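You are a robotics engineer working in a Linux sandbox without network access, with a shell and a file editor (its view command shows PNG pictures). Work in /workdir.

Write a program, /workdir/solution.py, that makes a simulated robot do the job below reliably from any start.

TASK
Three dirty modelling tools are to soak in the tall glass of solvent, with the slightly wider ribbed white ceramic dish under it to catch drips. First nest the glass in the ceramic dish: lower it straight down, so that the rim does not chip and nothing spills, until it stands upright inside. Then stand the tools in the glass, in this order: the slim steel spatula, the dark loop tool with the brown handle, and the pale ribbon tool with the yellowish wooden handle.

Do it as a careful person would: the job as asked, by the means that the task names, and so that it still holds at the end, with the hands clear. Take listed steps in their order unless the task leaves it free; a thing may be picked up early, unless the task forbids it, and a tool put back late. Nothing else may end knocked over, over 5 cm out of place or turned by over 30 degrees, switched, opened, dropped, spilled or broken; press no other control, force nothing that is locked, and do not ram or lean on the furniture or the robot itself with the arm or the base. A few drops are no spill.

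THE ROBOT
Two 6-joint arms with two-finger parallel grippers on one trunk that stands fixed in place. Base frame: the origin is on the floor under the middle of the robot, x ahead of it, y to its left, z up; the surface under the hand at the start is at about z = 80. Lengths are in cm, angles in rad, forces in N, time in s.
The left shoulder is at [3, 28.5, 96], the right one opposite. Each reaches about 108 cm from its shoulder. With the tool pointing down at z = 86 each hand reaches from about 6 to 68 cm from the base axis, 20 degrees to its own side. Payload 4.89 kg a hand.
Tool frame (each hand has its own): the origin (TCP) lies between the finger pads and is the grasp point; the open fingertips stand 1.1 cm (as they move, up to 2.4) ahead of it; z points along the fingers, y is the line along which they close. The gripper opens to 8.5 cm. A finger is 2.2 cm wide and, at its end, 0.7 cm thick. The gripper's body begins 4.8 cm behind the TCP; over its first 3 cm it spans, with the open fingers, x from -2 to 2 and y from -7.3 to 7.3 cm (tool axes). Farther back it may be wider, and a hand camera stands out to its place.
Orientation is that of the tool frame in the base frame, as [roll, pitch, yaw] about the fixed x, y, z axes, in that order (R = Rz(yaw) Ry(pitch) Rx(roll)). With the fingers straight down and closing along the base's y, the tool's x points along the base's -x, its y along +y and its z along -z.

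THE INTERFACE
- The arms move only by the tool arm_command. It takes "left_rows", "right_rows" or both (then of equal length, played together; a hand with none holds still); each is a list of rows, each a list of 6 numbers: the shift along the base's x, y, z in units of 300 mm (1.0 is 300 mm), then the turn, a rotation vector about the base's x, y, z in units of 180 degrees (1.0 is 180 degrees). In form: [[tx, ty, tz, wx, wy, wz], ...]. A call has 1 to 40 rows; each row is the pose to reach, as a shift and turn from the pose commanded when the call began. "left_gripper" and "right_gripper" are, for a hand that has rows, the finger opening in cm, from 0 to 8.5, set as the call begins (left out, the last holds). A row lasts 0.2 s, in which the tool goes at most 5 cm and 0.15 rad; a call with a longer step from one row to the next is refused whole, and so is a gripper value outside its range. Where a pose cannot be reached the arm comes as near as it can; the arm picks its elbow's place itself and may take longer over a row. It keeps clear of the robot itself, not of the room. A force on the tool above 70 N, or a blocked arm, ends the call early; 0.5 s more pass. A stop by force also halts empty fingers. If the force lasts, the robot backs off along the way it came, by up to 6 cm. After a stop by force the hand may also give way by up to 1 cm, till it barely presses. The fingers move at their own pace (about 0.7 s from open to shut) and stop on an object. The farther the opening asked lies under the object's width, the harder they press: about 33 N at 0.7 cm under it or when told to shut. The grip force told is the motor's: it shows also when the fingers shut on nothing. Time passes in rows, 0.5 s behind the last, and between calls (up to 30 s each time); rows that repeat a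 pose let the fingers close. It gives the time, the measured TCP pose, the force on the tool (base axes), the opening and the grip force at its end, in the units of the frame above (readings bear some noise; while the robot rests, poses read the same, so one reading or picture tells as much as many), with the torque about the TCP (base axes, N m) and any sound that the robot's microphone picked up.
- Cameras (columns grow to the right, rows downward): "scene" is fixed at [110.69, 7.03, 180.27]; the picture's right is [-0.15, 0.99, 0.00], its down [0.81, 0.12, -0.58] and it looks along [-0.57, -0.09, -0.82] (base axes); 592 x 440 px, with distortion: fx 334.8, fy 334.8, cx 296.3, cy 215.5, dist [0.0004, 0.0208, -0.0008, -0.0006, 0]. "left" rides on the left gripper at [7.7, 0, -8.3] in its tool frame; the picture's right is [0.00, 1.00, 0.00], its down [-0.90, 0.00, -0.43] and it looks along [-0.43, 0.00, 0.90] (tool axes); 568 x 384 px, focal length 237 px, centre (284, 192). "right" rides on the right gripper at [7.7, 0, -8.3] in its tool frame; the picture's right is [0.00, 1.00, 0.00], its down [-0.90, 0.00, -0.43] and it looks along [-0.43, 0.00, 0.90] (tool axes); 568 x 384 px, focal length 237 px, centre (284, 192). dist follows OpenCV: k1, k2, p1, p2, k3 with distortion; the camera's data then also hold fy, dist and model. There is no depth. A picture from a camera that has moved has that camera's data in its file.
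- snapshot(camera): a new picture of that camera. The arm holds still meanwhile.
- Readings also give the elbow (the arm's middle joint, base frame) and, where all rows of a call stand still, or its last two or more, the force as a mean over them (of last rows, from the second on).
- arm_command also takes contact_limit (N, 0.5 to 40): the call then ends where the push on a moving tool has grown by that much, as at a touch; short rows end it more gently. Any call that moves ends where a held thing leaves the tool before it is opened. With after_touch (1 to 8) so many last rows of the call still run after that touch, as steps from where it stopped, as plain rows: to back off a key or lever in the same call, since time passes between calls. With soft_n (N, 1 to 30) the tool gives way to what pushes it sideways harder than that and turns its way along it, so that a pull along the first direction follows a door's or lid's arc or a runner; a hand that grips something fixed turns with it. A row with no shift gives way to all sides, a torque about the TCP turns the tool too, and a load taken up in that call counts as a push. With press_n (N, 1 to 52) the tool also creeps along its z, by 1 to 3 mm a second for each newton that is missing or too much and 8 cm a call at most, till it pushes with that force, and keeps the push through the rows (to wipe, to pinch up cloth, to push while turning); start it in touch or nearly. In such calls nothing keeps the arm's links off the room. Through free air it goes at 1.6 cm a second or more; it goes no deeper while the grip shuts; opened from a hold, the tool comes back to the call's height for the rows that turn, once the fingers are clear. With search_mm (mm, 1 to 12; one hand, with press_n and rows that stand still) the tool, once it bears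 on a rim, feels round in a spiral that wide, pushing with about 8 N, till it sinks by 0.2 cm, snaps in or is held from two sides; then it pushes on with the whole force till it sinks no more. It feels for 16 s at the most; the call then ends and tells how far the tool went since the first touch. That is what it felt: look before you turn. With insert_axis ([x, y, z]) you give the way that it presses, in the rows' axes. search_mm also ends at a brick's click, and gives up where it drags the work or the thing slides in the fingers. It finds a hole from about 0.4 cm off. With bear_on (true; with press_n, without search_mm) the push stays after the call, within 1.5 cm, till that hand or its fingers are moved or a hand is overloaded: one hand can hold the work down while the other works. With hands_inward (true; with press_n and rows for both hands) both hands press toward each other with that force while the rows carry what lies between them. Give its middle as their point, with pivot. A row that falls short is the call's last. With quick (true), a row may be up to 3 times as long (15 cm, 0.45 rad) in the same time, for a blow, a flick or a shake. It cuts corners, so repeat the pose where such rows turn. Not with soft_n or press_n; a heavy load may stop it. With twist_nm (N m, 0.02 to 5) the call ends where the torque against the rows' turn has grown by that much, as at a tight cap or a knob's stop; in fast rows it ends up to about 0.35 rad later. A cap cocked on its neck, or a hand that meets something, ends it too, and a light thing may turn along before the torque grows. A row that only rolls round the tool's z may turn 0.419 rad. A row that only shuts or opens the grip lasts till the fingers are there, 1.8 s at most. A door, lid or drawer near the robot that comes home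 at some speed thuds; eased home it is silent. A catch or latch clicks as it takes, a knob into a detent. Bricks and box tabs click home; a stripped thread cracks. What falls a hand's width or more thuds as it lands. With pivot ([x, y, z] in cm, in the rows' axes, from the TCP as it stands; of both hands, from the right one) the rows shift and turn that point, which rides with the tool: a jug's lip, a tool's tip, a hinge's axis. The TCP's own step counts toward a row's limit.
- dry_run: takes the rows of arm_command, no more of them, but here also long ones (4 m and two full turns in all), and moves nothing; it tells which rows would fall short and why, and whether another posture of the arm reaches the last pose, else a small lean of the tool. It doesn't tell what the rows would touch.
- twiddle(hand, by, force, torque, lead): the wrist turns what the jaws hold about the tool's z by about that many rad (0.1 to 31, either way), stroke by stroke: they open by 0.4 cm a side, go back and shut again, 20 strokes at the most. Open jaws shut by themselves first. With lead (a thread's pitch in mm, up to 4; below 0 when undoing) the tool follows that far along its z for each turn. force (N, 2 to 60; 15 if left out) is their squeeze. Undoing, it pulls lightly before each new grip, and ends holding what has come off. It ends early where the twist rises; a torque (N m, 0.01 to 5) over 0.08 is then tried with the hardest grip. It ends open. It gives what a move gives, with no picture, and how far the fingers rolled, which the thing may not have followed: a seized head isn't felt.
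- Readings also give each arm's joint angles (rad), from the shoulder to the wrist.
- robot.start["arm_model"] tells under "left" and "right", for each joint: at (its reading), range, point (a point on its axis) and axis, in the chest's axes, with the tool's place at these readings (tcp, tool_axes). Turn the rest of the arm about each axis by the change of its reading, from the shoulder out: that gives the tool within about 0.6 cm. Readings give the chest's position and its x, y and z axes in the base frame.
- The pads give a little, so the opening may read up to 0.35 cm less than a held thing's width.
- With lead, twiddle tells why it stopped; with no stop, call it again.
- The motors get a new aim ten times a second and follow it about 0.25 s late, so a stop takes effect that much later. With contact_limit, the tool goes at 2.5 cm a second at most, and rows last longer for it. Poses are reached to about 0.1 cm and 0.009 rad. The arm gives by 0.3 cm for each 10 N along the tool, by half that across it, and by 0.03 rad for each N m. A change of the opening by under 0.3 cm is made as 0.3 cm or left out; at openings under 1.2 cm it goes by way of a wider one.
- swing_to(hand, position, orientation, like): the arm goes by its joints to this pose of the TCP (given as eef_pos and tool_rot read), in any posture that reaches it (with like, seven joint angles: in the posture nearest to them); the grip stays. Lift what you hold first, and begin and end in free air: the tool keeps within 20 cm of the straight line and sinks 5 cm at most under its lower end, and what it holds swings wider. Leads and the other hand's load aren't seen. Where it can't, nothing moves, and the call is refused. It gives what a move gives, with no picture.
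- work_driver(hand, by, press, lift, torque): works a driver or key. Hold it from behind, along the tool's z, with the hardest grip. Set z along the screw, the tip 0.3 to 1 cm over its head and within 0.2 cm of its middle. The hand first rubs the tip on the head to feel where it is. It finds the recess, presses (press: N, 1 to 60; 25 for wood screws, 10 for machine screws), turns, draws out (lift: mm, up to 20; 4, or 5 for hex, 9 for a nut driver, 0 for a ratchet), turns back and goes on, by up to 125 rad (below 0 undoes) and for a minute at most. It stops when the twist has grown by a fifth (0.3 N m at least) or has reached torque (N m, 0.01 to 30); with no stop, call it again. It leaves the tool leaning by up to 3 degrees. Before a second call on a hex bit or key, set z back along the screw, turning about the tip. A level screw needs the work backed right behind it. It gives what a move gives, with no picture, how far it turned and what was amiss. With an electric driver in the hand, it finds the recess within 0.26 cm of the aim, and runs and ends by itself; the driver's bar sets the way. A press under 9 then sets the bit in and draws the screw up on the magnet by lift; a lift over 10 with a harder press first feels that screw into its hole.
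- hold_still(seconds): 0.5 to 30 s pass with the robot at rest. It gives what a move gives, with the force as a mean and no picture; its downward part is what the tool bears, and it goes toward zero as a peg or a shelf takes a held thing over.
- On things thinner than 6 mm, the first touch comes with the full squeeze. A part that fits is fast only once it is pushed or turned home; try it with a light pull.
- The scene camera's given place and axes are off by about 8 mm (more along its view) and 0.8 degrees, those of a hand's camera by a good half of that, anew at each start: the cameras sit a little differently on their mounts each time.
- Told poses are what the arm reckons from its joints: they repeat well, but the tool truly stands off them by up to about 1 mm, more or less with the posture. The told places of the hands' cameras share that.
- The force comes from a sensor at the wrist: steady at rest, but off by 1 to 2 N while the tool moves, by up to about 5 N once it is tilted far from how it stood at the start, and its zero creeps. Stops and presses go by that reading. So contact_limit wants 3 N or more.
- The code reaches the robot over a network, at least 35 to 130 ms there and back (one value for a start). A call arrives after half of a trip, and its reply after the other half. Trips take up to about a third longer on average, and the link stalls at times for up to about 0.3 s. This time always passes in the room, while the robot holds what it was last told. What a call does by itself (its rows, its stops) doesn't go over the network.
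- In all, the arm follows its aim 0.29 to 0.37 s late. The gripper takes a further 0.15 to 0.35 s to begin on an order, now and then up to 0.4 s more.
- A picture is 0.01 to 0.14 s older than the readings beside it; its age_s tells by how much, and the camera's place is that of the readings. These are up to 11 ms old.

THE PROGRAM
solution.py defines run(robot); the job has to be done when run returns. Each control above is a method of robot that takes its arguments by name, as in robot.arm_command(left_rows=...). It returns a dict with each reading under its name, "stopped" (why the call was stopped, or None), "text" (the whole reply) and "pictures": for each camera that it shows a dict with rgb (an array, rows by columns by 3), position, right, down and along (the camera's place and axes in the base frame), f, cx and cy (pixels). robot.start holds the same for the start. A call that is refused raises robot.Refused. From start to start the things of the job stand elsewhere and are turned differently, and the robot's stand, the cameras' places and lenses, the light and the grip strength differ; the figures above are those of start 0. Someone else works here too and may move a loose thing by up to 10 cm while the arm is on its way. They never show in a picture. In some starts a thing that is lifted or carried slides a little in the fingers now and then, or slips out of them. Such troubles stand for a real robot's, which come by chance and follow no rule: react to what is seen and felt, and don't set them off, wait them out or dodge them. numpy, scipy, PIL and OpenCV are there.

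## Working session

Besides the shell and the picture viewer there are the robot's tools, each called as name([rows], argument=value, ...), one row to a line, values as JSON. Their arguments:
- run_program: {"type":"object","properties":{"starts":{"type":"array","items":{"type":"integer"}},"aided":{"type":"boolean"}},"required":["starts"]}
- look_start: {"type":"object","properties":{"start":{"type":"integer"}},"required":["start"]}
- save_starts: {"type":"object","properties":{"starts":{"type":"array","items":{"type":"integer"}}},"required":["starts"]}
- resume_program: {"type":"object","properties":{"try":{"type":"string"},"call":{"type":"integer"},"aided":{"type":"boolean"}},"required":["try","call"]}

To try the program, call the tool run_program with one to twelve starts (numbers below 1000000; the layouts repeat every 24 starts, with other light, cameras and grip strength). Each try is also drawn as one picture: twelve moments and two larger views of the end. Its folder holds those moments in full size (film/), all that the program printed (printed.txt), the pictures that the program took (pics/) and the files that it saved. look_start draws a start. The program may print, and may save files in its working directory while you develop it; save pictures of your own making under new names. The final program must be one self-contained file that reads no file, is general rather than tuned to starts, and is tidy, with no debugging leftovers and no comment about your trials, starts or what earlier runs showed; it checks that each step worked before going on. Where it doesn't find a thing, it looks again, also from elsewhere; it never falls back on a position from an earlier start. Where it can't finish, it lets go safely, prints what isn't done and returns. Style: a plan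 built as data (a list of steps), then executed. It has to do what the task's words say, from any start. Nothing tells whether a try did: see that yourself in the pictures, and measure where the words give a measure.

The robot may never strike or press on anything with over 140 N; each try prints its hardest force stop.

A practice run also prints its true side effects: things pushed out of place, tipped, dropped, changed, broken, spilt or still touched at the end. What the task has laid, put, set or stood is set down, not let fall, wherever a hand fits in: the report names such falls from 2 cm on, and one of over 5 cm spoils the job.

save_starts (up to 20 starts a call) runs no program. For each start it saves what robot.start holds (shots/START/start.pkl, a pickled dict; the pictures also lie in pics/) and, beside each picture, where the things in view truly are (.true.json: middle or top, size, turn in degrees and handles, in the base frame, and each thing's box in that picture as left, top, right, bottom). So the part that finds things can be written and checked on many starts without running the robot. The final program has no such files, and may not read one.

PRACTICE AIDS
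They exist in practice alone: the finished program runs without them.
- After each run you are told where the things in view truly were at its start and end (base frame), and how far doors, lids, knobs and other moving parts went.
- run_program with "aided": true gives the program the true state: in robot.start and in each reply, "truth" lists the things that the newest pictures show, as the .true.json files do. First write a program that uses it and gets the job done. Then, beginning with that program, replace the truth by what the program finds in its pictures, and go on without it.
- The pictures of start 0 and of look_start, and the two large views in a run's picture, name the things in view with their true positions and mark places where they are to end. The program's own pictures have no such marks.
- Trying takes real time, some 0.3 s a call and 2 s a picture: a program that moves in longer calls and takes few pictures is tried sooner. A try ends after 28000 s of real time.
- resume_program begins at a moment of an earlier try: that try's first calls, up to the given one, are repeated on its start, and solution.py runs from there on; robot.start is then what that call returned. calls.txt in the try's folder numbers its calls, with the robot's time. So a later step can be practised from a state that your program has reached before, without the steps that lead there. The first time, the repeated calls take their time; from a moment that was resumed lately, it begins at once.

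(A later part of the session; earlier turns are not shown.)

run_program(starts=[1024,1025,1026,1027,1028,1029,1030,1031,1032,1033,1034,1035])

```text
start 1024: the program ran to its end; ended at 682 s after 232 calls; force stops 0; side effects: none; picture: runs/048_start1024/film.png
truly, at the start (base frame, cm): tall glass middle [40.4, -26.5, 87.5], turned -152.0 degrees; spirit dish middle [35.4, 3.2, 82.3], turned -39.0 degrees; steel spatula middle [59.5, -8.8, 85.8], turned -95.0 degrees; dark loop tool middle [92.4, 14.7, 86.8], turned -69.0 degrees; pale ribbon tool middle [93.6, 6.0, 86.4], turned -43.0 degrees; long-nosed pliers middle [64.3, 20.8, 87.1], turned -121.0 degrees; pliers arm middle [67.6, 21.7, 87.1], turned to 0.0 degrees (shut 0.0, open 32.0); clay nugget middle [66.2, -15.5, 86.0]; bamboo board middle [73.8, 15.2, 86.0], turned -69.0 degrees; purple clay shaper middle [64.0, -8.6, 85.8], turned -107.0 degrees; clay dog model middle [79.6, 0.7, 97.8], turned -67.0 degrees
truly, at the end (base frame, cm): tall glass middle [35.4, 3.1, 88.3], turned -152.0 degrees; spirit dish middle [35.4, 3.2, 82.3], turned -39.0 degrees; steel spatula middle [35.5, 4.6, 90.0], turned 90.0 degrees; pale ribbon tool middle [35.6, 2.0, 89.9], turned 50.0 degrees; clay pellet middle [49.9, 52.7, 81.2]; calipers leg middle [50.0, -52.0, 80.4], turned to 0.0 degrees (shut -10.0, open 70.0); clay pellet middle [50.7, 59.4, 81.1]; clay coil middle [54.2, 50.8, 81.0]; clay pellet middle [49.6, 63.2, 81.0]; calipers middle [54.0, -54.2, 80.4], turned -84.0 degrees; aluminium tray middle [54.5, 55.5, 80.6], turned -86.0 degrees; clay coil middle [54.8, 60.7, 80.9]; clay pellet middle [58.7, 48.2, 81.2]; thick clay roll middle [58.6, 57.0, 81.4]
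truly, parts that move: pliers arm turns from 0 (shut) to 32 (open) degrees: 0 at the start, 0 to 0 on the way, 0 at the end; calipers leg turns from -10 (shut) to 70 (open) degrees: 0 at the start, 0 to 0 on the way, 0 at the end; bench cleaner bottle trigger turns from 0 (shut) to 20 (open) degrees: -0 at the start, -0 to -0 on the way, -0 at the end; plywood turntable turns from 0 (shut) to 360 (open) degrees: 0 at the start, 0 to 0.1 on the way, 0 at the end
Done: the glass stands in the dish with the tools in it.

start 1025: the program ran to its end; ended at 834 s after 281 calls; force stops 0; side effects: none; picture: runs/048_start1025/film.png
truly, at the start (base frame, cm): tall glass middle [43.1, -18.3, 87.5], turned 65.0 degrees; spirit dish middle [24.0, 24.8, 82.3], turned -113.0 degrees; steel spatula middle [59.5, -13.8, 85.8], turned -95.0 degrees; dark loop tool middle [92.4, 9.7, 86.8], turned -69.0 degrees; pale ribbon tool middle [93.6, 1.0, 86.4], turned -43.0 degrees; clay nugget middle [66.2, -20.5, 86.0]; purple clay shaper middle [64.0, -13.6, 85.8], turned -107.0 degrees; clay twist middle [73.5, -12.8, 87.2]; long-nosed pliers middle [64.3, 15.8, 87.1], turned -121.0 degrees; clay dog model middle [79.6, -4.3, 97.8], turned -67.0 degrees; pliers arm middle [67.5, 16.7, 87.1], turned to 0.0 degrees (shut 0.0, open 32.0); size list middle [84.7, -22.0, 87.3], its own corners [[68.1, -16.1, 87.4], [74.8, -36.6, 87.3], [101.3, -27.9, 87.1], [94.6, -7.4, 87.3]], 100% lying open; muscle chart middle [84.9, -22.0, 87.4], its own corners [[68.2, -16.1, 87.4], [75.0, -36.6, 87.4], [101.5, -27.9, 87.2], [94.7, -7.3, 87.4]], 100% lying open
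truly, at the end (base frame, cm): tall glass middle [23.9, 25.0, 88.3], turned 34.0 degrees; spirit dish middle [24.0, 24.8, 82.3], turned -113.0 degrees; steel spatula middle [23.2, 26.5, 90.1], turned -55.0 degrees; dark loop tool middle [23.0, 25.4, 87.6], turned -58.0 degrees; pale ribbon tool middle [23.9, 26.4, 90.1], turned -8.0 degrees; clay pellet middle [49.9, 47.7, 81.2]; clay pellet middle [50.7, 54.4, 81.1]; clay pellet middle [49.6, 58.2, 81.0]; calipers leg middle [50.0, -57.0, 80.4], turned to 0.0 degrees (shut -10.0, open 70.0); clay coil middle [54.2, 45.8, 81.0]; clay coil middle [54.8, 55.7, 80.9]; aluminium tray middle [54.5, 50.5, 80.6], turned -86.0 degrees; calipers middle [54.0, -59.2, 80.4], turned -84.0 degrees; thick clay roll middle [58.6, 52.0, 81.4]; clay pellet middle [58.7, 43.2, 81.2]
truly, parts that move: pliers arm turns from 0 (shut) to 32 (open) degrees: 0 at the start, 0 to 0 on the way, 0 at the end; bench cleaner bottle trigger turns from 0 (shut) to 20 (open) degrees: -0 at the start, -0 to -0 on the way, -0 at the end; calipers leg turns from -10 (shut) to 70 (open) degrees: 0 at the start, 0 to 0 on the way, 0 at the end; middle bench drawer slides from 0 (shut) to 360 (open) mm: 0 at the start, 0 to 0 on the way, 0 at the end; plywood turntable turns from 0 (shut) to 360 (open) degrees: 0 at the start, -0.2 to 0 on the way, -0.2 at the end; left bench drawer slides from 0 (shut) to 360 (open) mm: 0 at the start, 0 to 0 on the way, 0 at the end
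Trying to stand the dark loop tool in the glass: the dark loop tool has to be laid out for a better grip.
Trying to stand the pale ribbon tool in the glass: the pale ribbon tool has to be laid out for a better grip.
Done: the glass stands in the dish with the tools in it.

start 1026: the program ran to its end; ended at 805 s after 263 calls; force stops 0; side effects: none; picture: runs/048_start1026/film.png
truly, at the start (base frame, cm): tall glass middle [33.8, -11.7, 87.5], turned -104.0 degrees; spirit dish middle [44.6, 0.1, 82.3], turned -47.0 degrees; steel spatula middle [59.5, -13.8, 85.8], turned -95.0 degrees; dark loop tool middle [92.4, 9.7, 86.8], turned -69.0 degrees; pale ribbon tool middle [93.6, 1.0, 86.4], turned -43.0 degrees; clay nugget middle [66.2, -20.5, 86.0]; purple clay shaper middle [64.0, -13.6, 85.8], turned -107.0 degrees; clay twist middle [73.5, -12.8, 87.2]; size list middle [84.7, -22.0, 87.3], its own corners [[68.1, -16.1, 87.4], [74.8, -36.6, 87.3], [101.3, -27.9, 87.1], [94.6, -7.4, 87.3]], 100% lying open; muscle chart middle [84.9, -22.0, 87.4], its own corners [[68.2, -16.1, 87.4], [75.0, -36.6, 87.4], [101.5, -27.9, 87.2], [94.7, -7.3, 87.4]], 100% lying open; clay dog model middle [79.6, -4.3, 97.8], turned -67.0 degrees; long-nosed pliers middle [64.3, 15.8, 87.1], turned -121.0 degrees
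truly, at the end (base frame, cm): tall glass middle [44.5, -0.1, 88.3], turned -113.0 degrees; spirit dish middle [44.6, 0.1, 82.3], turned -47.0 degrees; steel spatula middle [44.4, 1.8, 90.1], turned 88.0 degrees; dark loop tool middle [43.5, -1.0, 87.5], turned -16.0 degrees; pale ribbon tool middle [45.2, -1.1, 89.9], turned 64.0 degrees; clay pellet middle [49.9, 47.7, 81.2]; clay pellet middle [50.7, 54.4, 81.1]; clay pellet middle [49.6, 58.2, 81.0]; calipers leg middle [50.0, -57.0, 80.4], turned to 0.0 degrees (shut -10.0, open 70.0); clay coil middle [54.2, 45.8, 81.0]; clay coil middle [54.8, 55.7, 80.9]; aluminium tray middle [54.5, 50.5, 80.6], turned -86.0 degrees; calipers middle [54.0, -59.2, 80.4], turned -84.0 degrees; thick clay roll middle [58.6, 52.0, 81.4]; clay pellet middle [58.7, 43.2, 81.2]
truly, parts that move: bench cleaner bottle trigger turns from 0 (shut) to 20 (open) degrees: -0 at the start, -0 to -0 on the way, -0 at the end; calipers leg turns from -10 (shut) to 70 (open) degrees: 0 at the start, 0 to 0 on the way, 0 at the end; pliers arm turns from 0 (shut) to 32 (open) degrees: 0 at the start, 0 to 0 on the way, 0 at the end; plywood turntable turns from 0 (shut) to 360 (open) degrees: 0 at the start, -0.3 to 0 on the way, -0.2 at the end
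Trying to stand the dark loop tool in the glass: stopped in row 9 (left hand): the held thing left the tool; the commanded pose is now the measured one.
Trying to stand the pale ribbon tool in the glass: the pale ribbon tool has to be laid out for a better grip.
Done: the glass stands in the dish with the tools in it.

start 1027: the program ran to its end; ended at 1233 s after 404 calls; force stops 0; side effects: none; picture: runs/048_start1027/film.png
truly, at the start (base frame, cm): tall glass middle [40.2, -33.3, 87.5], turned -167.0 degrees; spirit dish middle [22.9, -17.1, 82.3], turned -84.0 degrees; steel spatula middle [59.5, -13.8, 85.8], turned -95.0 degrees; dark loop tool middle [92.4, 9.8, 86.8], turned -69.0 degrees; pale ribbon tool middle [93.6, 1.0, 86.4], turned -43.0 degrees; clay nugget middle [66.2, -20.5, 86.0]; long-nosed pliers middle [64.3, 15.8, 87.1], turned -121.0 degrees; pliers arm middle [67.5, 16.7, 87.1], turned to 0.0 degrees (shut 0.0, open 32.0); purple clay shaper middle [64.0, -13.6, 85.8], turned -107.0 degrees; bamboo board middle [73.8, 10.2, 86.0], turned -69.0 degrees; clay dog model middle [79.6, -4.3, 97.8], turned -67.0 degrees; clay twist middle [73.5, -12.8, 87.2]; calipers middle [54.1, -59.2, 80.4], turned -84.0 degrees; calipers leg middle [50.0, -57.0, 80.4], turned to 0.0 degrees (shut -10.0, open 70.0); size list middle [84.7, -22.0, 87.3], its own corners [[68.1, -16.1, 87.4], [74.8, -36.6, 87.3], [101.3, -27.9, 87.1], [94.6, -7.4, 87.3]], 100% lying open; muscle chart middle [84.9, -21.9, 87.4], its own corners [[68.2, -16.0, 87.4], [75.0, -36.6, 87.4], [101.5, -27.8, 87.2], [94.7, -7.3, 87.4]], 100% lying open
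truly, at the end (base frame, cm): tall glass middle [23.0, -17.1, 88.3], turned -165.0 degrees; spirit dish middle [22.9, -17.1, 82.3], turned -84.0 degrees; steel spatula middle [21.5, -16.1, 90.1], turned 143.0 degrees; dark loop tool middle [22.1, -17.1, 87.6], turned -26.0 degrees; pale ribbon tool middle [23.0, -17.8, 89.9], turned 65.0 degrees; clay pellet middle [49.9, 47.7, 81.2]; clay pellet middle [50.7, 54.4, 81.1]; clay pellet middle [49.6, 58.2, 81.0]; calipers leg middle [50.0, -57.0, 80.4], turned to 0.0 degrees (shut -10.0, open 70.0); clay coil middle [54.2, 45.8, 81.0]; clay coil middle [54.7, 55.7, 80.9]; aluminium tray middle [54.5, 50.5, 80.6], turned -86.0 degrees; calipers middle [54.1, -59.2, 80.4], turned -84.0 degrees; thick clay roll middle [58.6, 52.0, 81.4]; clay pellet middle [58.7, 43.3, 81.2]
truly, parts that move: pliers arm turns from 0 (shut) to 32 (open) degrees: 0 at the start, 0 to 0 on the way, 0 at the end; calipers leg turns from -10 (shut) to 70 (open) degrees: 0 at the start, 0 to 0 on the way, 0 at the end; bench cleaner bottle trigger turns from 0 (shut) to 20 (open) degrees: -0 at the start, -0 to -0 on the way, -0 at the end; middle bench drawer slides from 0 (shut) to 360 (open) mm: 0 at the start, 0 to 0 on the way, 0 at the end; plywood turntable turns from 0 (shut) to 360 (open) degrees: 0 at the start, -0.4 to 0 on the way, -0.4 at the end
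Trying to nest the glass in the dish: the glass does not hang upright in the hand.
Trying to nest the glass in the dish: the glass does not hang upright in the hand.
Trying to stand the pale ribbon tool in the glass: the pale ribbon tool has to be laid out for a better grip.
Trying to stand the pale ribbon tool in the glass: stopped in row 4 (left hand): the held thing left the tool; the commanded pose is now the measured one.
Done: the glass stands in the dish with the tools in it.

start 1028: the program ran to its end; ended at 1032 s after 320 calls; force stops 0; side effects: none; picture: runs/048_start1028/film.png
truly, at the start (base frame, cm): tall glass middle [38.6, -15.2, 87.5], turned 128.0 degrees; spirit dish middle [39.5, 10.4, 82.3], turned -109.0 degrees; steel spatula middle [59.5, -8.8, 85.8], turned -95.0 degrees; dark loop tool middle [92.4, 14.7, 86.8], turned -69.0 degrees; pale ribbon tool middle [93.6, 6.0, 86.4], turned -43.0 degrees; long-nosed pliers middle [64.3, 20.8, 87.1], turned -121.0 degrees; pliers arm middle [67.6, 21.7, 87.1], turned to 0.0 degrees (shut 0.0, open 32.0); bamboo board middle [73.8, 15.2, 86.0], turned -69.0 degrees
truly, at the end (base frame, cm): tall glass middle [39.5, 10.1, 88.3], turned 134.0 degrees; spirit dish middle [39.5, 10.4, 82.3], turned -109.0 degrees; steel spatula middle [39.0, 11.5, 90.0], turned 102.0 degrees; pale ribbon tool middle [39.3, 10.3, 89.6], turned 4.0 degrees; clay pellet middle [49.9, 52.7, 81.2]; calipers leg middle [50.0, -52.0, 80.4], turned to 0.0 degrees (shut -10.0, open 70.0); clay pellet middle [50.7, 59.4, 81.1]; clay coil middle [54.2, 50.8, 81.0]; clay pellet middle [49.6, 63.2, 81.0]; calipers middle [54.0, -54.2, 80.4], turned -84.0 degrees; aluminium tray middle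 [54.5, 55.5, 80.6], turned -86.0 degrees; clay coil middle [54.8, 60.7, 80.9]; clay pellet middle [58.7, 48.2, 81.2]; thick clay roll middle [58.6, 57.0, 81.4]
truly, parts that move: pliers arm turns from 0 (shut) to 32 (open) degrees: 0 at the start, 0 to 0 on the way, 0 at the end; bench cleaner bottle trigger turns from 0 (shut) to 20 (open) degrees: -0 at the start, -0 to -0 on the way, -0 at the end; calipers leg turns from -10 (shut) to 70 (open) degrees: 0 at the start, 0 to 0 on the way, 0 at the end; plywood turntable turns from 0 (shut) to 360 (open) degrees: 0 at the start, 0 to 0 on the way, -0 at the end
Trying to stand the pale ribbon tool in the glass: the pale ribbon tool has to be laid out for a better grip.
Done: the glass stands in the dish with the tools in it.

start 1029: the program ran to its end; ended at 929 s after 321 calls; force stops 0; side effects: none; picture: runs/048_start1029/film.png
truly, at the start (base frame, cm): tall glass middle [41.1, -32.9, 87.5], turned 66.0 degrees; spirit dish middle [30.2, 3.1, 82.3], turned -49.0 degrees; steel spatula middle [59.5, -8.8, 85.8], turned -95.0 degrees; dark loop tool middle [92.4, 14.7, 86.8], turned -69.0 degrees; pale ribbon tool middle [93.6, 6.0, 86.4], turned -43.0 degrees; clay nugget middle [66.2, -15.5, 86.0]; purple clay shaper middle [64.0, -8.6, 85.8], turned -107.0 degrees; calipers leg middle [50.0, -52.0, 80.4], turned to 0.0 degrees (shut -10.0, open 70.0)
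truly, at the end (base frame, cm): tall glass middle [30.0, 2.9, 88.3], turned 71.0 degrees; spirit dish middle [30.2, 3.1, 82.3], turned -49.0 degrees; dark loop tool middle [37.7, -7.5, 80.3], turned 104.0 degrees; pale ribbon tool middle [93.5, 6.1, 86.4], turned -43.0 degrees; clay pellet middle [49.9, 52.7, 81.2]; calipers leg middle [50.0, -52.0, 80.4], turned to 0.0 degrees (shut -10.0, open 70.0); clay pellet middle [50.7, 59.4, 81.1]; clay coil middle [54.2, 50.8, 81.0]; clay pellet middle [49.6, 63.2, 81.0]; calipers middle [54.0, -54.2, 80.4], turned -84.0 degrees; aluminium tray middle [54.5, 55.5, 80.6], turned -86.0 degrees; clay coil middle [54.8, 60.7, 80.9]; clay pellet middle [58.7, 48.2, 81.2]; thick clay roll middle [58.6, 57.0, 81.4]
truly, parts that move: calipers leg turns from -10 (shut) to 70 (open) degrees: 0 at the start, 0 to 0 on the way, 0 at the end; bench cleaner bottle trigger turns from 0 (shut) to 20 (open) degrees: -0 at the start, -0 to -0 on the way, -0 at the end; pliers arm turns from 0 (shut) to 32 (open) degrees: 0 at the start, 0 to 0 on the way, 0 at the end; plywood turntable turns from 0 (shut) to 360 (open) degrees: 0 at the start, -0.1 to 0.6 on the way, 0.6 at the end
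Trying to stand the dark loop tool in the glass: stopped in row 9 (left hand): the held thing left the tool; the commanded pose is now the measured one.
Trying to stand the dark loop tool in the glass: the fingers did not close on the dark loop tool.
Trying to stand the dark loop tool in the glass: the fingers did not close on the dark loop tool.
Trying to stand the dark loop tool in the glass: the fingers did not close on the dark loop tool.
Trying to stand the dark loop tool in the glass: the fingers did not close on the dark loop tool.
Trying to stand the dark loop tool in the glass: the fingers did not close on the dark loop tool.
Trying to stand the dark loop tool in the glass: the fingers did not close on the dark loop tool.
Trying to stand the dark loop tool in the glass: the dark loop tool has to be laid out for a better grip.
Trying to stand the dark loop tool in the glass: the dark loop tool is no longer where it was.
Not done: stand the dark loop tool in the glass; stand the pale ribbon tool in the glass.

start 1030: the program ran to its end; ended at 872 s after 291 calls; force stops 0; side effects: none; picture: runs/048_start1030/film.png
truly, at the start (base frame, cm): tall glass middle [36.8, -40.1, 87.5], turned 42.0 degrees; spirit dish middle [26.8, 0.1, 82.3], turned -3.0 degrees; steel spatula middle [59.5, -13.8, 85.8], turned -95.0 degrees; dark loop tool middle [92.4, 9.8, 86.8], turned -69.0 degrees; pale ribbon tool middle [93.6, 1.0, 86.4], turned -43.0 degrees; calipers middle [54.1, -59.2, 80.4], turned -84.0 degrees; calipers leg middle [50.0, -57.0, 80.4], turned to 0.0 degrees (shut -10.0, open 70.0); lid middle [92.0, -58.0, 103.5], turned -75.0 degrees; clay nugget middle [66.2, -20.5, 86.0]
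truly, at the end (base frame, cm): tall glass middle [26.7, 0.2, 88.3], turned 42.0 degrees; spirit dish middle [26.8, 0.1, 82.3], turned -3.0 degrees; steel spatula middle [26.7, 2.1, 90.1], turned 101.0 degrees; dark loop tool middle [26.2, -1.2, 87.7], turned 59.0 degrees; pale ribbon tool middle [26.5, -0.2, 89.7], turned 12.0 degrees; clay pellet middle [49.9, 47.7, 81.2]; clay pellet middle [50.7, 54.4, 81.1]; clay pellet middle [49.6, 58.2, 81.0]; calipers leg middle [50.0, -57.0, 80.4], turned to 0.0 degrees (shut -10.0, open 70.0); clay coil middle [54.2, 45.8, 81.0]; clay coil middle [54.7, 55.7, 80.9]; aluminium tray middle [54.5, 50.5, 80.6], turned -86.0 degrees; calipers middle [54.1, -59.2, 80.4], turned -84.0 degrees; thick clay roll middle [58.6, 52.0, 81.4]; clay pellet middle [58.7, 43.3, 81.2]
truly, parts that move: calipers leg turns from -10 (shut) to 70 (open) degrees: 0 at the start, 0 to 0 on the way, 0 at the end; bench cleaner bottle trigger turns from 0 (shut) to 20 (open) degrees: -0 at the start, -0 to -0 on the way, -0 at the end; pliers arm turns from 0 (shut) to 32 (open) degrees: 0 at the start, 0 to 0 on the way, 0 at the end; middle bench drawer slides from 0 (shut) to 360 (open) mm: 0 at the start, 0 to 0 on the way, 0 at the end; right bench drawer slides from 0 (shut) to 360 (open) mm: 0 at the start, 0 to 0 on the way, 0 at the end; plywood turntable turns from 0 (shut) to 360 (open) degrees: 0 at the start, 0 to 0 on the way, 0 at the end
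Trying to stand the pale ribbon tool in the glass: the pale ribbon tool has to be laid out for a better grip.
Done: the glass stands in the dish with the tools in it.

start 1031: the program ran to its end; ended at 927 s after 324 calls; force stops 0; side effects: none; picture: runs/048_start1031/film.png
truly, at the start (base frame, cm): tall glass middle [28.5, -0.3, 87.5], turned 162.0 degrees; spirit dish middle [30.5, 29.6, 82.3], turned 91.0 degrees; steel spatula middle [59.5, -3.8, 85.8], turned -95.0 degrees; dark loop tool middle [92.4, 19.8, 86.8], turned -69.0 degrees; pale ribbon tool middle [93.6, 11.0, 86.4], turned -43.0 degrees; clay nugget middle [66.2, -10.5, 86.0]; purple clay shaper middle [64.0, -3.6, 85.8], turned -107.0 degrees; clay twist middle [73.5, -2.8, 87.2]
truly, at the end (base frame, cm): tall glass middle [30.4, 29.7, 88.3], turned 162.0 degrees; spirit dish middle [30.5, 29.6, 82.3], turned 91.0 degrees; pale ribbon tool middle [31.3, 30.6, 90.0], turned -58.0 degrees; clay pellet middle [49.9, 57.7, 81.2]; calipers leg middle [50.0, -47.0, 80.4], turned to 0.0 degrees (shut -10.0, open 70.0); clay coil middle [54.2, 55.8, 81.0]; calipers middle [54.1, -49.2, 80.4], turned -84.0 degrees; clay pellet middle [50.7, 64.4, 81.1]; clay pellet middle [58.7, 53.3, 81.2]; aluminium tray middle [54.5, 60.5, 80.6], turned -86.0 degrees; clay pellet middle [49.6, 68.2, 81.0]
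truly, parts that move: bench cleaner bottle trigger turns from 0 (shut) to 20 (open) degrees: -0 at the start, -0 to -0 on the way, -0 at the end; calipers leg turns from -10 (shut) to 70 (open) degrees: 0 at the start, 0 to 0 on the way, 0 at the end; pliers arm turns from 0 (shut) to 32 (open) degrees: 0 at the start, 0 to 0 on the way, 0 at the end; plywood turntable turns from 0 (shut) to 360 (open) degrees: 0 at the start, 0 to 0 on the way, 0 at the end; middle bench drawer slides from 0 (shut) to 360 (open) mm: 0 at the start, 0 to 0 on the way, 0 at the end; left bench drawer slides from 0 (shut) to 360 (open) mm: 0 at the start, 0 to 0 on the way, 0 at the end
Trying to nest the glass in the dish: the glass does not hang upright in the hand.
Trying to nest the glass in the dish: the glass does not hang upright in the hand.
Trying to stand the pale ribbon tool in the glass: the pale ribbon tool has to be laid out for a better grip.
Done: the glass stands in the dish with the tools in it.

start 1032: the program ran to its end; ended at 748 s after 254 calls; force stops 0; side effects: none; picture: runs/048_start1032/film.png
truly, at the start (base frame, cm): tall glass middle [25.8, -6.1, 87.5], turned 126.0 degrees; spirit dish middle [38.0, 6.3, 82.3], turned -149.0 degrees; steel spatula middle [59.5, -13.8, 85.8], turned -95.0 degrees; dark loop tool middle [92.4, 9.7, 86.8], turned -69.0 degrees; pale ribbon tool middle [93.6, 1.0, 86.4], turned -43.0 degrees; clay nugget middle [66.2, -20.5, 86.0]; purple clay shaper middle [64.0, -13.6, 85.8], turned -107.0 degrees; long-nosed pliers middle [64.3, 15.8, 87.1], turned -121.0 degrees; pliers arm middle [67.5, 16.7, 87.1], turned to 0.0 degrees (shut 0.0, open 32.0)
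truly, at the end (base frame, cm): tall glass middle [38.1, 6.2, 88.3], turned 126.0 degrees; spirit dish middle [38.0, 6.3, 82.3], turned -149.0 degrees; steel spatula middle [37.6, 7.9, 90.1], turned 95.0 degrees; pale ribbon tool middle [38.2, 5.9, 89.8], turned 53.0 degrees; clay pellet middle [49.9, 47.7, 81.2]; clay pellet middle [50.7, 54.4, 81.1]; clay pellet middle [49.6, 58.2, 81.0]; calipers leg middle [50.0, -57.0, 80.4], turned to 0.0 degrees (shut -10.0, open 70.0); clay coil middle [54.2, 45.8, 81.0]; clay coil middle [54.8, 55.7, 80.9]; aluminium tray middle [54.5, 50.5, 80.6], turned -86.0 degrees; calipers middle [54.0, -59.2, 80.4], turned -84.0 degrees; thick clay roll middle [58.6, 52.0, 81.4]; clay pellet middle [58.7, 43.2, 81.2]
truly, parts that move: pliers arm turns from 0 (shut) to 32 (open) degrees: 0 at the start, 0 to 0 on the way, 0 at the end; bench cleaner bottle trigger turns from 0 (shut) to 20 (open) degrees: -0 at the start, -0 to -0 on the way, -0 at the end; calipers leg turns from -10 (shut) to 70 (open) degrees: 0 at the start, 0 to 0 on the way, 0 at the end; plywood turntable turns from 0 (shut) to 360 (open) degrees: 0 at the start, -0.3 to 0 on the way, -0.3 at the end
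Trying to stand the pale ribbon tool in the glass: the pale ribbon tool has to be laid out for a better grip.
Done: the glass stands in the dish with the tools in it.

start 1033: the program ran to its end; ended at 829 s after 286 calls; force stops 0; side effects: none; picture: runs/048_start1033/film.png
truly, at the start (base frame, cm): tall glass middle [29.1, -20.2, 87.5], turned -176.0 degrees; spirit dish middle [27.1, 18.5, 82.3], turned 143.0 degrees; steel spatula middle [59.5, -8.8, 85.8], turned -95.0 degrees; dark loop tool middle [92.4, 14.8, 86.8], turned -69.0 degrees; pale ribbon tool middle [93.6, 6.0, 86.4], turned -43.0 degrees; long-nosed pliers middle [64.3, 20.8, 87.1], turned -121.0 degrees; pliers arm middle [67.5, 21.7, 87.1], turned to 0.0 degrees (shut 0.0, open 32.0); clay nugget middle [66.2, -15.5, 86.0]; bamboo board middle [73.8, 15.2, 86.0], turned -69.0 degrees; purple clay shaper middle [64.0, -8.6, 85.8], turned -107.0 degrees; lid middle [92.0, -53.0, 103.5], turned -75.0 degrees; clay twist middle [73.5, -7.8, 87.2]; calipers middle [54.1, -54.2, 80.4], turned -84.0 degrees; clay dog model middle [79.6, 0.7, 97.8], turned -67.0 degrees; size list middle [84.7, -17.0, 87.3], its own corners [[68.1, -11.1, 87.4], [74.8, -31.6, 87.3], [101.3, -22.9, 87.1], [94.6, -2.4, 87.3]], 100% lying open; muscle chart middle [84.9, -16.9, 87.4], its own corners [[68.2, -11.0, 87.4], [75.0, -31.6, 87.4], [101.5, -22.8, 87.2], [94.7, -2.3, 87.4]], 100% lying open
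truly, at the end (base frame, cm): tall glass middle [27.2, 18.3, 88.3], turned -176.0 degrees; spirit dish middle [27.1, 18.5, 82.3], turned 143.0 degrees; steel spatula middle [27.3, 19.7, 90.0], turned 81.0 degrees; dark loop tool middle [26.9, 18.2, 87.2], turned -67.0 degrees; pale ribbon tool middle [27.9, 17.2, 89.9], turned 60.0 degrees; clay pellet middle [49.9, 52.7, 81.2]; calipers leg middle [50.0, -52.0, 80.4], turned to 0.0 degrees (shut -10.0, open 70.0); clay pellet middle [50.7, 59.4, 81.1]; clay coil middle [54.2, 50.8, 81.0]; clay pellet middle [49.6, 63.2, 81.0]; calipers middle [54.1, -54.2, 80.4], turned -84.0 degrees; aluminium tray middle [54.5, 55.5, 80.6], turned -86.0 degrees; clay coil middle [54.7, 60.7, 80.9]; clay pellet middle [58.7, 48.3, 81.2]; thick clay roll middle [58.6, 57.0, 81.4]
truly, parts that move: pliers arm turns from 0 (shut) to 32 (open) degrees: 0 at the start, 0 to 0 on the way, 0 at the end; calipers leg turns from -10 (shut) to 70 (open) degrees: 0 at the start, 0 to 0 on the way, 0 at the end; bench cleaner bottle trigger turns from 0 (shut) to 20 (open) degrees: -0 at the start, -0 to -0 on the way, -0 at the end; plywood turntable turns from 0 (shut) to 360 (open) degrees: 0 at the start, -0.2 to 0 on the way, -0.1 at the end; middle bench drawer slides from 0 (shut) to 360 (open) mm: 0 at the start, 0 to 0 on the way, 0 at the end; right bench drawer slides from 0 (shut) to 360 (open) mm: 0 at the start, 0 to 0 on the way, 0 at the end
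Trying to stand the pale ribbon tool in the glass: the pale ribbon tool has to be laid out for a better grip.
Done: the glass stands in the dish with the tools in it.

start 1034: the program ran to its end; ended at 1073 s after 365 calls; force stops 0; side effects: none; picture: runs/048_start1034/film.png
truly, at the start (base frame, cm): tall glass middle [40.9, -9.6, 87.5], turned -31.0 degrees; spirit dish middle [28.2, -19.2, 82.3], turned 87.0 degrees; steel spatula middle [59.5, -13.8, 85.8], turned -95.0 degrees; dark loop tool middle [92.4, 9.8, 86.8], turned -69.0 degrees; pale ribbon tool middle [93.6, 1.0, 86.4], turned -43.0 degrees; long-nosed pliers middle [64.3, 15.8, 87.1], turned -121.0 degrees; pliers arm middle [67.5, 16.7, 87.1], turned to 0.0 degrees (shut 0.0, open 32.0)
truly, at the end (base frame, cm): tall glass middle [27.9, -19.2, 88.3], turned -19.0 degrees; spirit dish middle [28.2, -19.2, 82.3], turned 87.0 degrees; steel spatula middle [26.1, -18.5, 90.1], turned 164.0 degrees; pale ribbon tool middle [27.5, -20.3, 90.0], turned 28.0 degrees; clay pellet middle [49.9, 47.7, 81.2]; clay pellet middle [50.7, 54.4, 81.1]; clay pellet middle [49.6, 58.2, 81.0]; calipers leg middle [50.0, -57.0, 80.4], turned to 0.0 degrees (shut -10.0, open 70.0); clay coil middle [54.2, 45.8, 81.0]; clay coil middle [54.7, 55.7, 80.9]; aluminium tray middle [54.5, 50.5, 80.6], turned -86.0 degrees; calipers middle [54.1, -59.2, 80.4], turned -84.0 degrees; thick clay roll middle [58.6, 52.0, 81.4]; clay pellet middle [58.7, 43.3, 81.2]
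truly, parts that move: pliers arm turns from 0 (shut) to 32 (open) degrees: 0 at the start, 0 to 0 on the way, 0 at the end; bench cleaner bottle trigger turns from 0 (shut) to 20 (open) degrees: -0 at the start, -0 to -0 on the way, -0 at the end; calipers leg turns from -10 (shut) to 70 (open) degrees: 0 at the start, 0 to 0 on the way, 0 at the end; plywood turntable turns from 0 (shut) to 360 (open) degrees: 0 at the start, -0.2 to 0.1 on the way, 0 at the end; middle bench drawer slides from 0 (shut) to 360 (open) mm: 0 at the start, 0 to 0 on the way, 0 at the end
Trying to stand the pale ribbon tool in the glass: the pale ribbon tool has to be laid out for a better grip.
Trying to stand the pale ribbon tool in the glass: the fingers did not close on the pale ribbon tool.
Trying to stand the pale ribbon tool in the glass: the fingers did not close on the pale ribbon tool.
Trying to stand the pale ribbon tool in the glass: stopped in row 40 (left hand): the held thing left the tool; the commanded pose is now the measured one.
Trying to stand the pale ribbon tool in the glass: stopped in row 5 (right hand): the held thing left the tool; the commanded pose is now the measured one.
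Done: the glass stands in the dish with the tools in it.

start 1035: the program ran to its end; ended at 743 s after 256 calls; force stops 0; side effects: none; picture: runs/048_start1035/film.png
truly, at the start (base frame, cm): tall glass middle [27.4, -32.5, 87.5], turned -98.0 degrees; spirit dish middle [26.4, 11.7, 82.3], turned 59.0 degrees; steel spatula middle [59.5, -8.8, 85.8], turned -95.0 degrees; dark loop tool middle [92.4, 14.7, 86.8], turned -69.0 degrees; pale ribbon tool middle [93.6, 6.0, 86.4], turned -43.0 degrees; clay nugget middle [66.2, -15.5, 86.0]; long-nosed pliers middle [64.3, 20.8, 87.1], turned -121.0 degrees; pliers arm middle [67.6, 21.7, 87.1], turned to 0.0 degrees (shut 0.0, open 32.0); purple clay shaper middle [64.0, -8.6, 85.8], turned -107.0 degrees; calipers leg middle [50.0, -52.0, 80.4], turned to 0.0 degrees (shut -10.0, open 70.0)
truly, at the end (base frame, cm): tall glass middle [26.4, 11.6, 88.3], turned -96.0 degrees; spirit dish middle [26.4, 11.7, 82.3], turned 59.0 degrees; steel spatula middle [25.8, 13.3, 90.1], turned 108.0 degrees; pale ribbon tool middle [26.2, 12.0, 89.7], turned 2.0 degrees; clay pellet middle [49.9, 52.7, 81.2]; calipers leg middle [50.0, -52.0, 80.4], turned to 0.0 degrees (shut -10.0, open 70.0); clay coil middle [54.2, 50.8, 81.0]; calipers middle [54.0, -54.2, 80.4], turned -84.0 degrees; aluminium tray middle [54.5, 55.5, 80.6], turned -86.0 degrees; clay pellet middle [58.7, 48.2, 81.2]; thick clay roll middle [58.6, 57.0, 81.4]
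truly, parts that move: pliers arm turns from 0 (shut) to 32 (open) degrees: 0 at the start, 0 to 0 on the way, 0 at the end; calipers leg turns from -10 (shut) to 70 (open) degrees: 0 at the start, 0 to 0 on the way, 0 at the end; bench cleaner bottle trigger turns from 0 (shut) to 20 (open) degrees: -0 at the start, -0 to -0 on the way, -0 at the end; plywood turntable turns from 0 (shut) to 360 (open) degrees: 0 at the start, -0.1 to 0 on the way, -0.1 at the end; right bench drawer slides from 0 (shut) to 360 (open) mm: 0 at the start, 0 to 0 on the way, 0 at the end; middle bench drawer slides from 0 (shut) to 360 (open) mm: 0 at the start, 0 to 0 on the way, 0 at the end
Trying to stand the dark loop tool in the glass: stopped in row 9 (left hand): the held thing left the tool; the commanded pose is now the measured one.
Done: the glass stands in the dish with the tools in it.
```

View /workdir/runs/048_start1029/film.png

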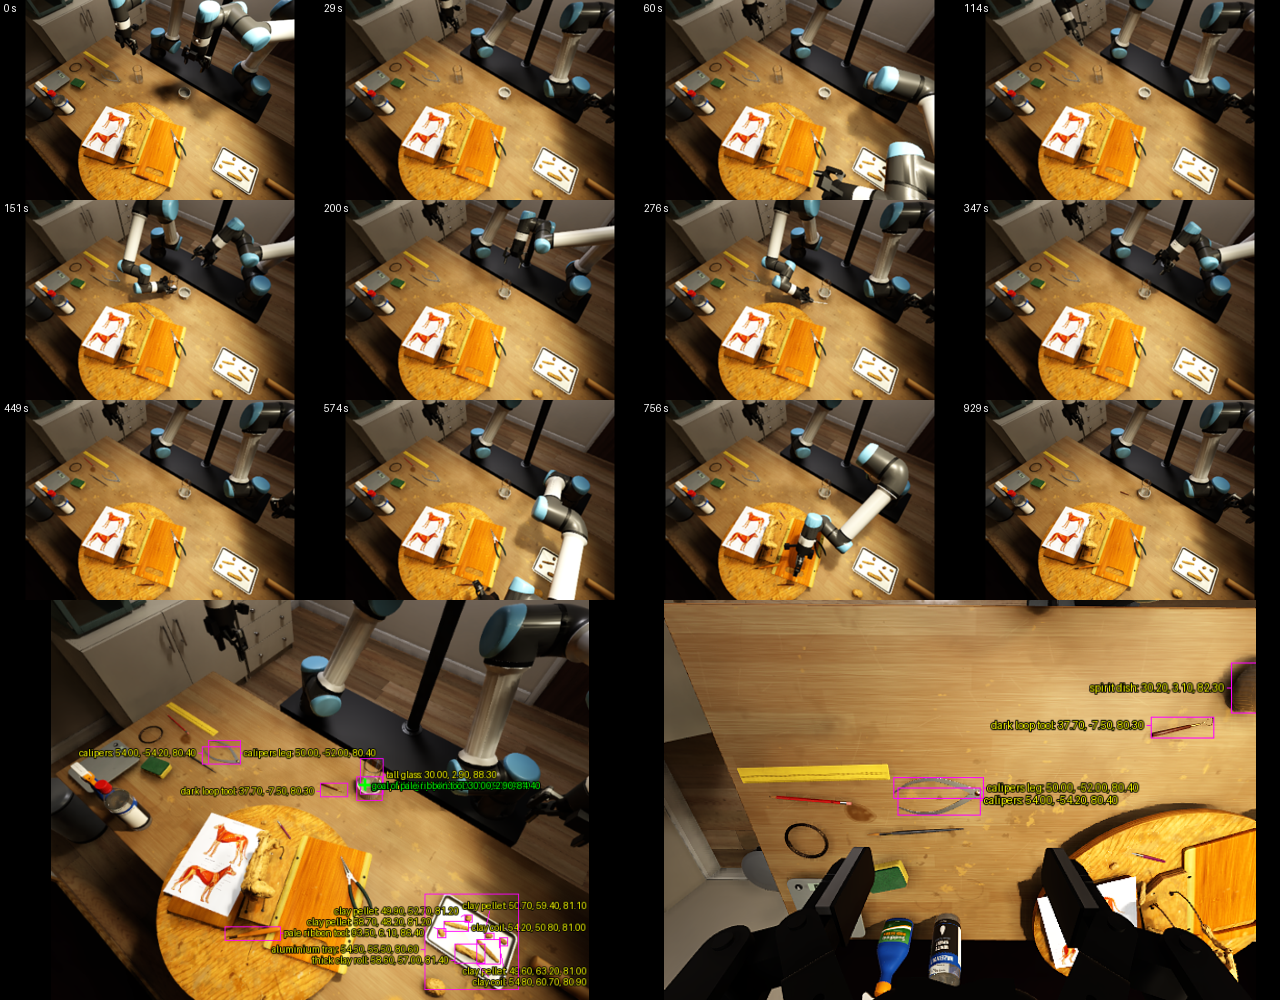

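```bash
cd /workdir && ls runs/048_start1029 && ls runs/048_start1029/pics | grep png | tr '\n' ' ' && sed -n 130,325p runs/048_start1029/calls.txt | cut -c1-150 | awk '{printf "%s | ", $0} NR%3==0{print ""}' | head -80; cat t51.py; cat mont.py
```

```text
calls.txt
film
film.png
pics
printed.txt
solution.py
000_left.png 000_right.png 000_scene.png 004_right.png 006_right.png 008_right.png 011_right.png 013_right.png 015_right.png 017_right.png 020_right.png 022_right.png 024_right.png 027_right.png 029_right.png 031_right.png 035_left.png 037_left.png 040_left.png 042_left.png 045_left.png 047_left.png 049_left.png 052_left.png 054_left.png 056_left.png 058_left.png 061_left.png 063_left.png 065_left.png 068_left.png 070_left.png 072_left.png 077_left.png 081_right.png 086_left.png 088_left.png 091_left.png 096_left.png 100_left.png 101_right.png 103_left.png 104_right.png 112_right.png 116_left.png 119_left.png 122_left.png 124_left.png 127_left.png 129_left.png 133_left.png 139_right.png 142_right.png 150_left.png 154_right.png 155_left.png 168_right.png 172_left.png 175_left.png 178_right.png 180_right.png 184_left.png 186_left.png 188_left.png 191_left.png 193_left.png 195_left.png 199_left.png 201_left.png 210_left.png 212_left.png 214_left.png 218_left.png 220_left.png 230_left.png 232_left.png 234_left.png 238_left.png 240_left.png 250_left.png 252_left.png 254_left.png 257_left.png 260_left.png 269_left.png 271_left.png 274_left.png 277_left.png 279_left.png 289_left.png 291_left.png 293_left.png 297_left.png 299_left.png 308_left.png 310_left.png 313_left.png 316_left.png 318_left.png 328_left.png 330_left.png 332_left.png 335_left.png 337_left.png 351_left.png 354_left.png 356_left.png 361_right.png 363_right.png 130 300.7 s arm_command | 131 303.9 s arm_command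 | 132 306.4 s arm_command | 
133 310.9 s arm_command | 134 315.7 s arm_command | 135 320.0 s arm_command | 
136 323.1 s arm_command | 137 328.8 s arm_command | 138 330.2 s arm_command | 
139 330.3 s snapshot | 140 336.6 s arm_command | 141 338.1 s arm_command | 
142 341.9 s arm_command | 143 342.0 s snapshot | 144 347.4 s arm_command | 
145 347.5 s snapshot | 146 352.1 s arm_command | 147 356.2 s arm_command | 
148 356.2 s snapshot | 149 360.3 s arm_command | 150 360.4 s snapshot | 
151 375.3 s arm_command | 152 379.8 s arm_command | 153 379.8 s snapshot | 
154 384.2 s arm_command | 155 384.3 s snapshot | 156 387.4 s arm_command | 
157 387.5 s snapshot | 158 400.7 s arm_command | 159 400.7 s snapshot | 
160 406.6 s arm_command | 161 406.7 s snapshot | 162 412.4 s arm_command | 
163 412.5 s snapshot | 164 426.4 s arm_command | 165 429.7 s arm_command | 
166 429.7 s snapshot | 167 433.7 s arm_command | 168 433.7 s snapshot | 
169 435.4 s arm_command | 170 438.6 s arm_command | 171 441.1 s arm_command | 
172 443.4 s arm_command | 173 449.4 s arm_command | 174 452.5 s arm_command | 
175 458.2 s arm_command | 176 458.2 s snapshot | 177 463.9 s arm_command | 
178 463.9 s snapshot | 179 469.5 s arm_command | 180 469.5 s snapshot | 
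181 482.7 s arm_command | 182 485.8 s arm_command | 183 485.8 s snapshot | 
184 489.3 s arm_command | 185 489.4 s snapshot | 186 490.9 s arm_command | 
187 492.2 s arm_command | 188 494.9 s arm_command | 189 497.3 s arm_command | 
190 499.6 s arm_command | 191 506.1 s arm_command | 192 509.0 s arm_command | 
193 514.7 s arm_command | 194 514.7 s snapshot | 195 520.3 s arm_command | 
196 520.3 s snapshot | 197 524.7 s arm_command | 198 524.7 s snapshot | 
199 542.5 s arm_command | 200 545.6 s arm_command | 201 545.6 s snapshot | 
202 548.9 s arm_command | 203 549.0 s snapshot | 204 550.5 s arm_command | 
205 551.8 s arm_command | 206 554.3 s arm_command | 207 557.0 s arm_command | 
208 559.0 s arm_command | 209 565.3 s arm_command | 210 568.2 s arm_command | 
211 574.0 s arm_command | 212 574.1 s snapshot | 213 579.6 s arm_command | 
214 579.7 s snapshot | 215 584.1 s arm_command | 216 584.1 s snapshot | 
217 600.0 s arm_command | 218 602.9 s arm_command | 219 602.9 s snapshot | 
220 606.4 s arm_command | 221 606.5 s snapshot | 222 608.2 s arm_command | 
223 609.5 s arm_command | 224 612.1 s arm_command | 225 614.8 s arm_command | 
226 617.1 s arm_command | 227 623.3 s arm_command | 228 626.2 s arm_command | 
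229 631.9 s arm_command | 230 631.9 s snapshot | 231 637.4 s arm_command | 
232 637.5 s snapshot | 233 642.0 s arm_command | 234 642.1 s snapshot | 
235 659.2 s arm_command | 236 662.1 s arm_command | 237 662.2 s snapshot | 
238 665.3 s arm_command | 239 665.3 s snapshot | 240 666.8 s arm_command | 
241 668.2 s arm_command | 242 670.9 s arm_command | 243 673.5 s arm_command | 
244 675.6 s arm_command | 245 681.5 s arm_command | 246 684.3 s arm_command | 
247 690.0 s arm_command | 248 690.1 s snapshot | 249 695.4 s arm_command | 
250 695.5 s snapshot | 251 699.7 s arm_command | 252 699.8 s snapshot | 
253 714.6 s arm_command | 254 717.5 s arm_command | 255 717.5 s snapshot | 
256 720.9 s arm_command | 257 720.9 s snapshot | 258 722.6 s arm_command | 
259 723.9 s arm_command | 260 726.6 s arm_command | 261 729.2 s arm_command | 
262 731.3 s arm_command | 263 737.4 s arm_command | 264 740.3 s arm_command | 
265 745.9 s arm_command | 266 746.0 s snapshot | 267 751.4 s arm_command | 
268 751.5 s snapshot | 269 755.8 s arm_command | 270 755.8 s snapshot | 
271 771.2 s arm_command | 272 774.1 s arm_command | 273 774.1 s snapshot | 
274 777.6 s arm_command | 275 777.7 s snapshot | 276 779.2 s arm_command | 
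277 780.5 s arm_command | 278 782.9 s arm_command | 279 785.6 s arm_command | 
280 787.9 s arm_command | 281 794.2 s arm_command | 282 797.0 s arm_command | 
283 802.7 s arm_command | 284 802.8 s snapshot | 285 808.2 s arm_command | 
286 808.3 s snapshot | 287 812.5 s arm_command | 288 812.6 s snapshot | 
289 829.4 s arm_command | 290 832.3 s arm_command | 291 832.3 s snapshot | 
292 835.4 s arm_command | 293 835.5 s snapshot | 294 837.0 s arm_command | 
295 839.3 s arm_command | 296 841.8 s arm_command | 297 844.2 s arm_command | 
298 854.8 s arm_command | 299 858.2 s arm_command | 300 862.5 s arm_command | 
301 865.2 s arm_command | 302 867.2 s arm_command | 303 872.7 s arm_command | 
304 875.4 s arm_command | 305 880.3 s arm_command | 306 880.3 s snapshot | 
307 885.8 s arm_command | 308 885.9 s snapshot | 309 889.1 s arm_command | 
310 889.2 s snapshot | 311 905.3 s arm_command | 312 906.3 s arm_command | 
313 910.6 s arm_command | 314 913.5 s arm_command | 315 913.5 s snapshot | 
316 917.2 s arm_command | 317 917.3 s snapshot | 318 919.4 s arm_command | 
319 921.5 s arm_command | 320 925.8 s arm_command | 321 928.6 s arm_command | 
import json, sys, numpy as np
from PIL import Image
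import solution as S
def pic(path, cam=None):
    d = json.load(open(path + ".json")); d["rgb"] = np.array(Image.open(path + ".png").convert("RGB"))
    return S.Picture(cam or S.Camera(), d, np.array([[0, 0, 0, 0.1]]))
if __name__ == "__main__":
    R = "runs/035_start1014/pics/"
    print(open(R + "102_left.json").read())
    for name, near in ("098_left", (26.5, -2.3)), ("102_left", (26.6, 7.0)):
        p = pic(R + name)
        for z in np.arange(94, 104, 0.5):
            rim = S.find_rim([p], S.GLASS, z, np.array(near), (4, 4))
            if rim is not None: print(name, z, np.round(rim, 2), round(S.fit_rim([p], S.GLASS, rim)[1], 2))
    im = Image.open(R + "102_left.png").crop((140, 0, 400, 200)).resize((1040, 800), Image.LANCZOS); im.save("v/b.png")
import sys,cv2,numpy as np
def mont(files,out,cols=3,scale=1.0):
    ims=[cv2.imread(f) if isinstance(f,str) else f for f in files]
    H=max(i.shape[0] for i in ims);W=max(i.shape[1] for i in ims)
    ims=[cv2.copyMakeBorder(i,0,H-i.shape[0],0,W-i.shape[1],cv2.BORDER_CONSTANT) for i in ims]
    while len(ims)%cols: ims.append(np.zeros_like(ims[0]))
    m=np.vstack([np.hstack(ims[i:i+cols]) for i in range(0,len(ims),cols)])
    if scale!=1: m=cv2.resize(m,None,fx=scale,fy=scale,interpolation=cv2.INTER_CUBIC if scale>1 else cv2.INTER_AREA)
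    cv2.imwrite(out,m)
if __name__=='__main__': mont(sys.argv[4:],sys.argv[1],int(sys.argv[2]),float(sys.argv[3]))
```

```bash
cd /workdir && P=runs/048_start1029/pics && python3 mont.py v/a.png 3 0.9 $P/195_left.png $P/201_left.png $P/210_left.png $P/212_left.png $P/214_left.png $P/220_left.png $P/240_left.png $P/260_left.png $P/279_left.png $P/299_left.png $P/318_left.png $P/337_left.png && python3 mont.py v/b.png 3 0.9 $P/328_left.png $P/330_left.png $P/332_left.png $P/351_left.png $P/354_left.png $P/356_left.png $P/361_right.png $P/363_right.png
```

```text
(no output)
```

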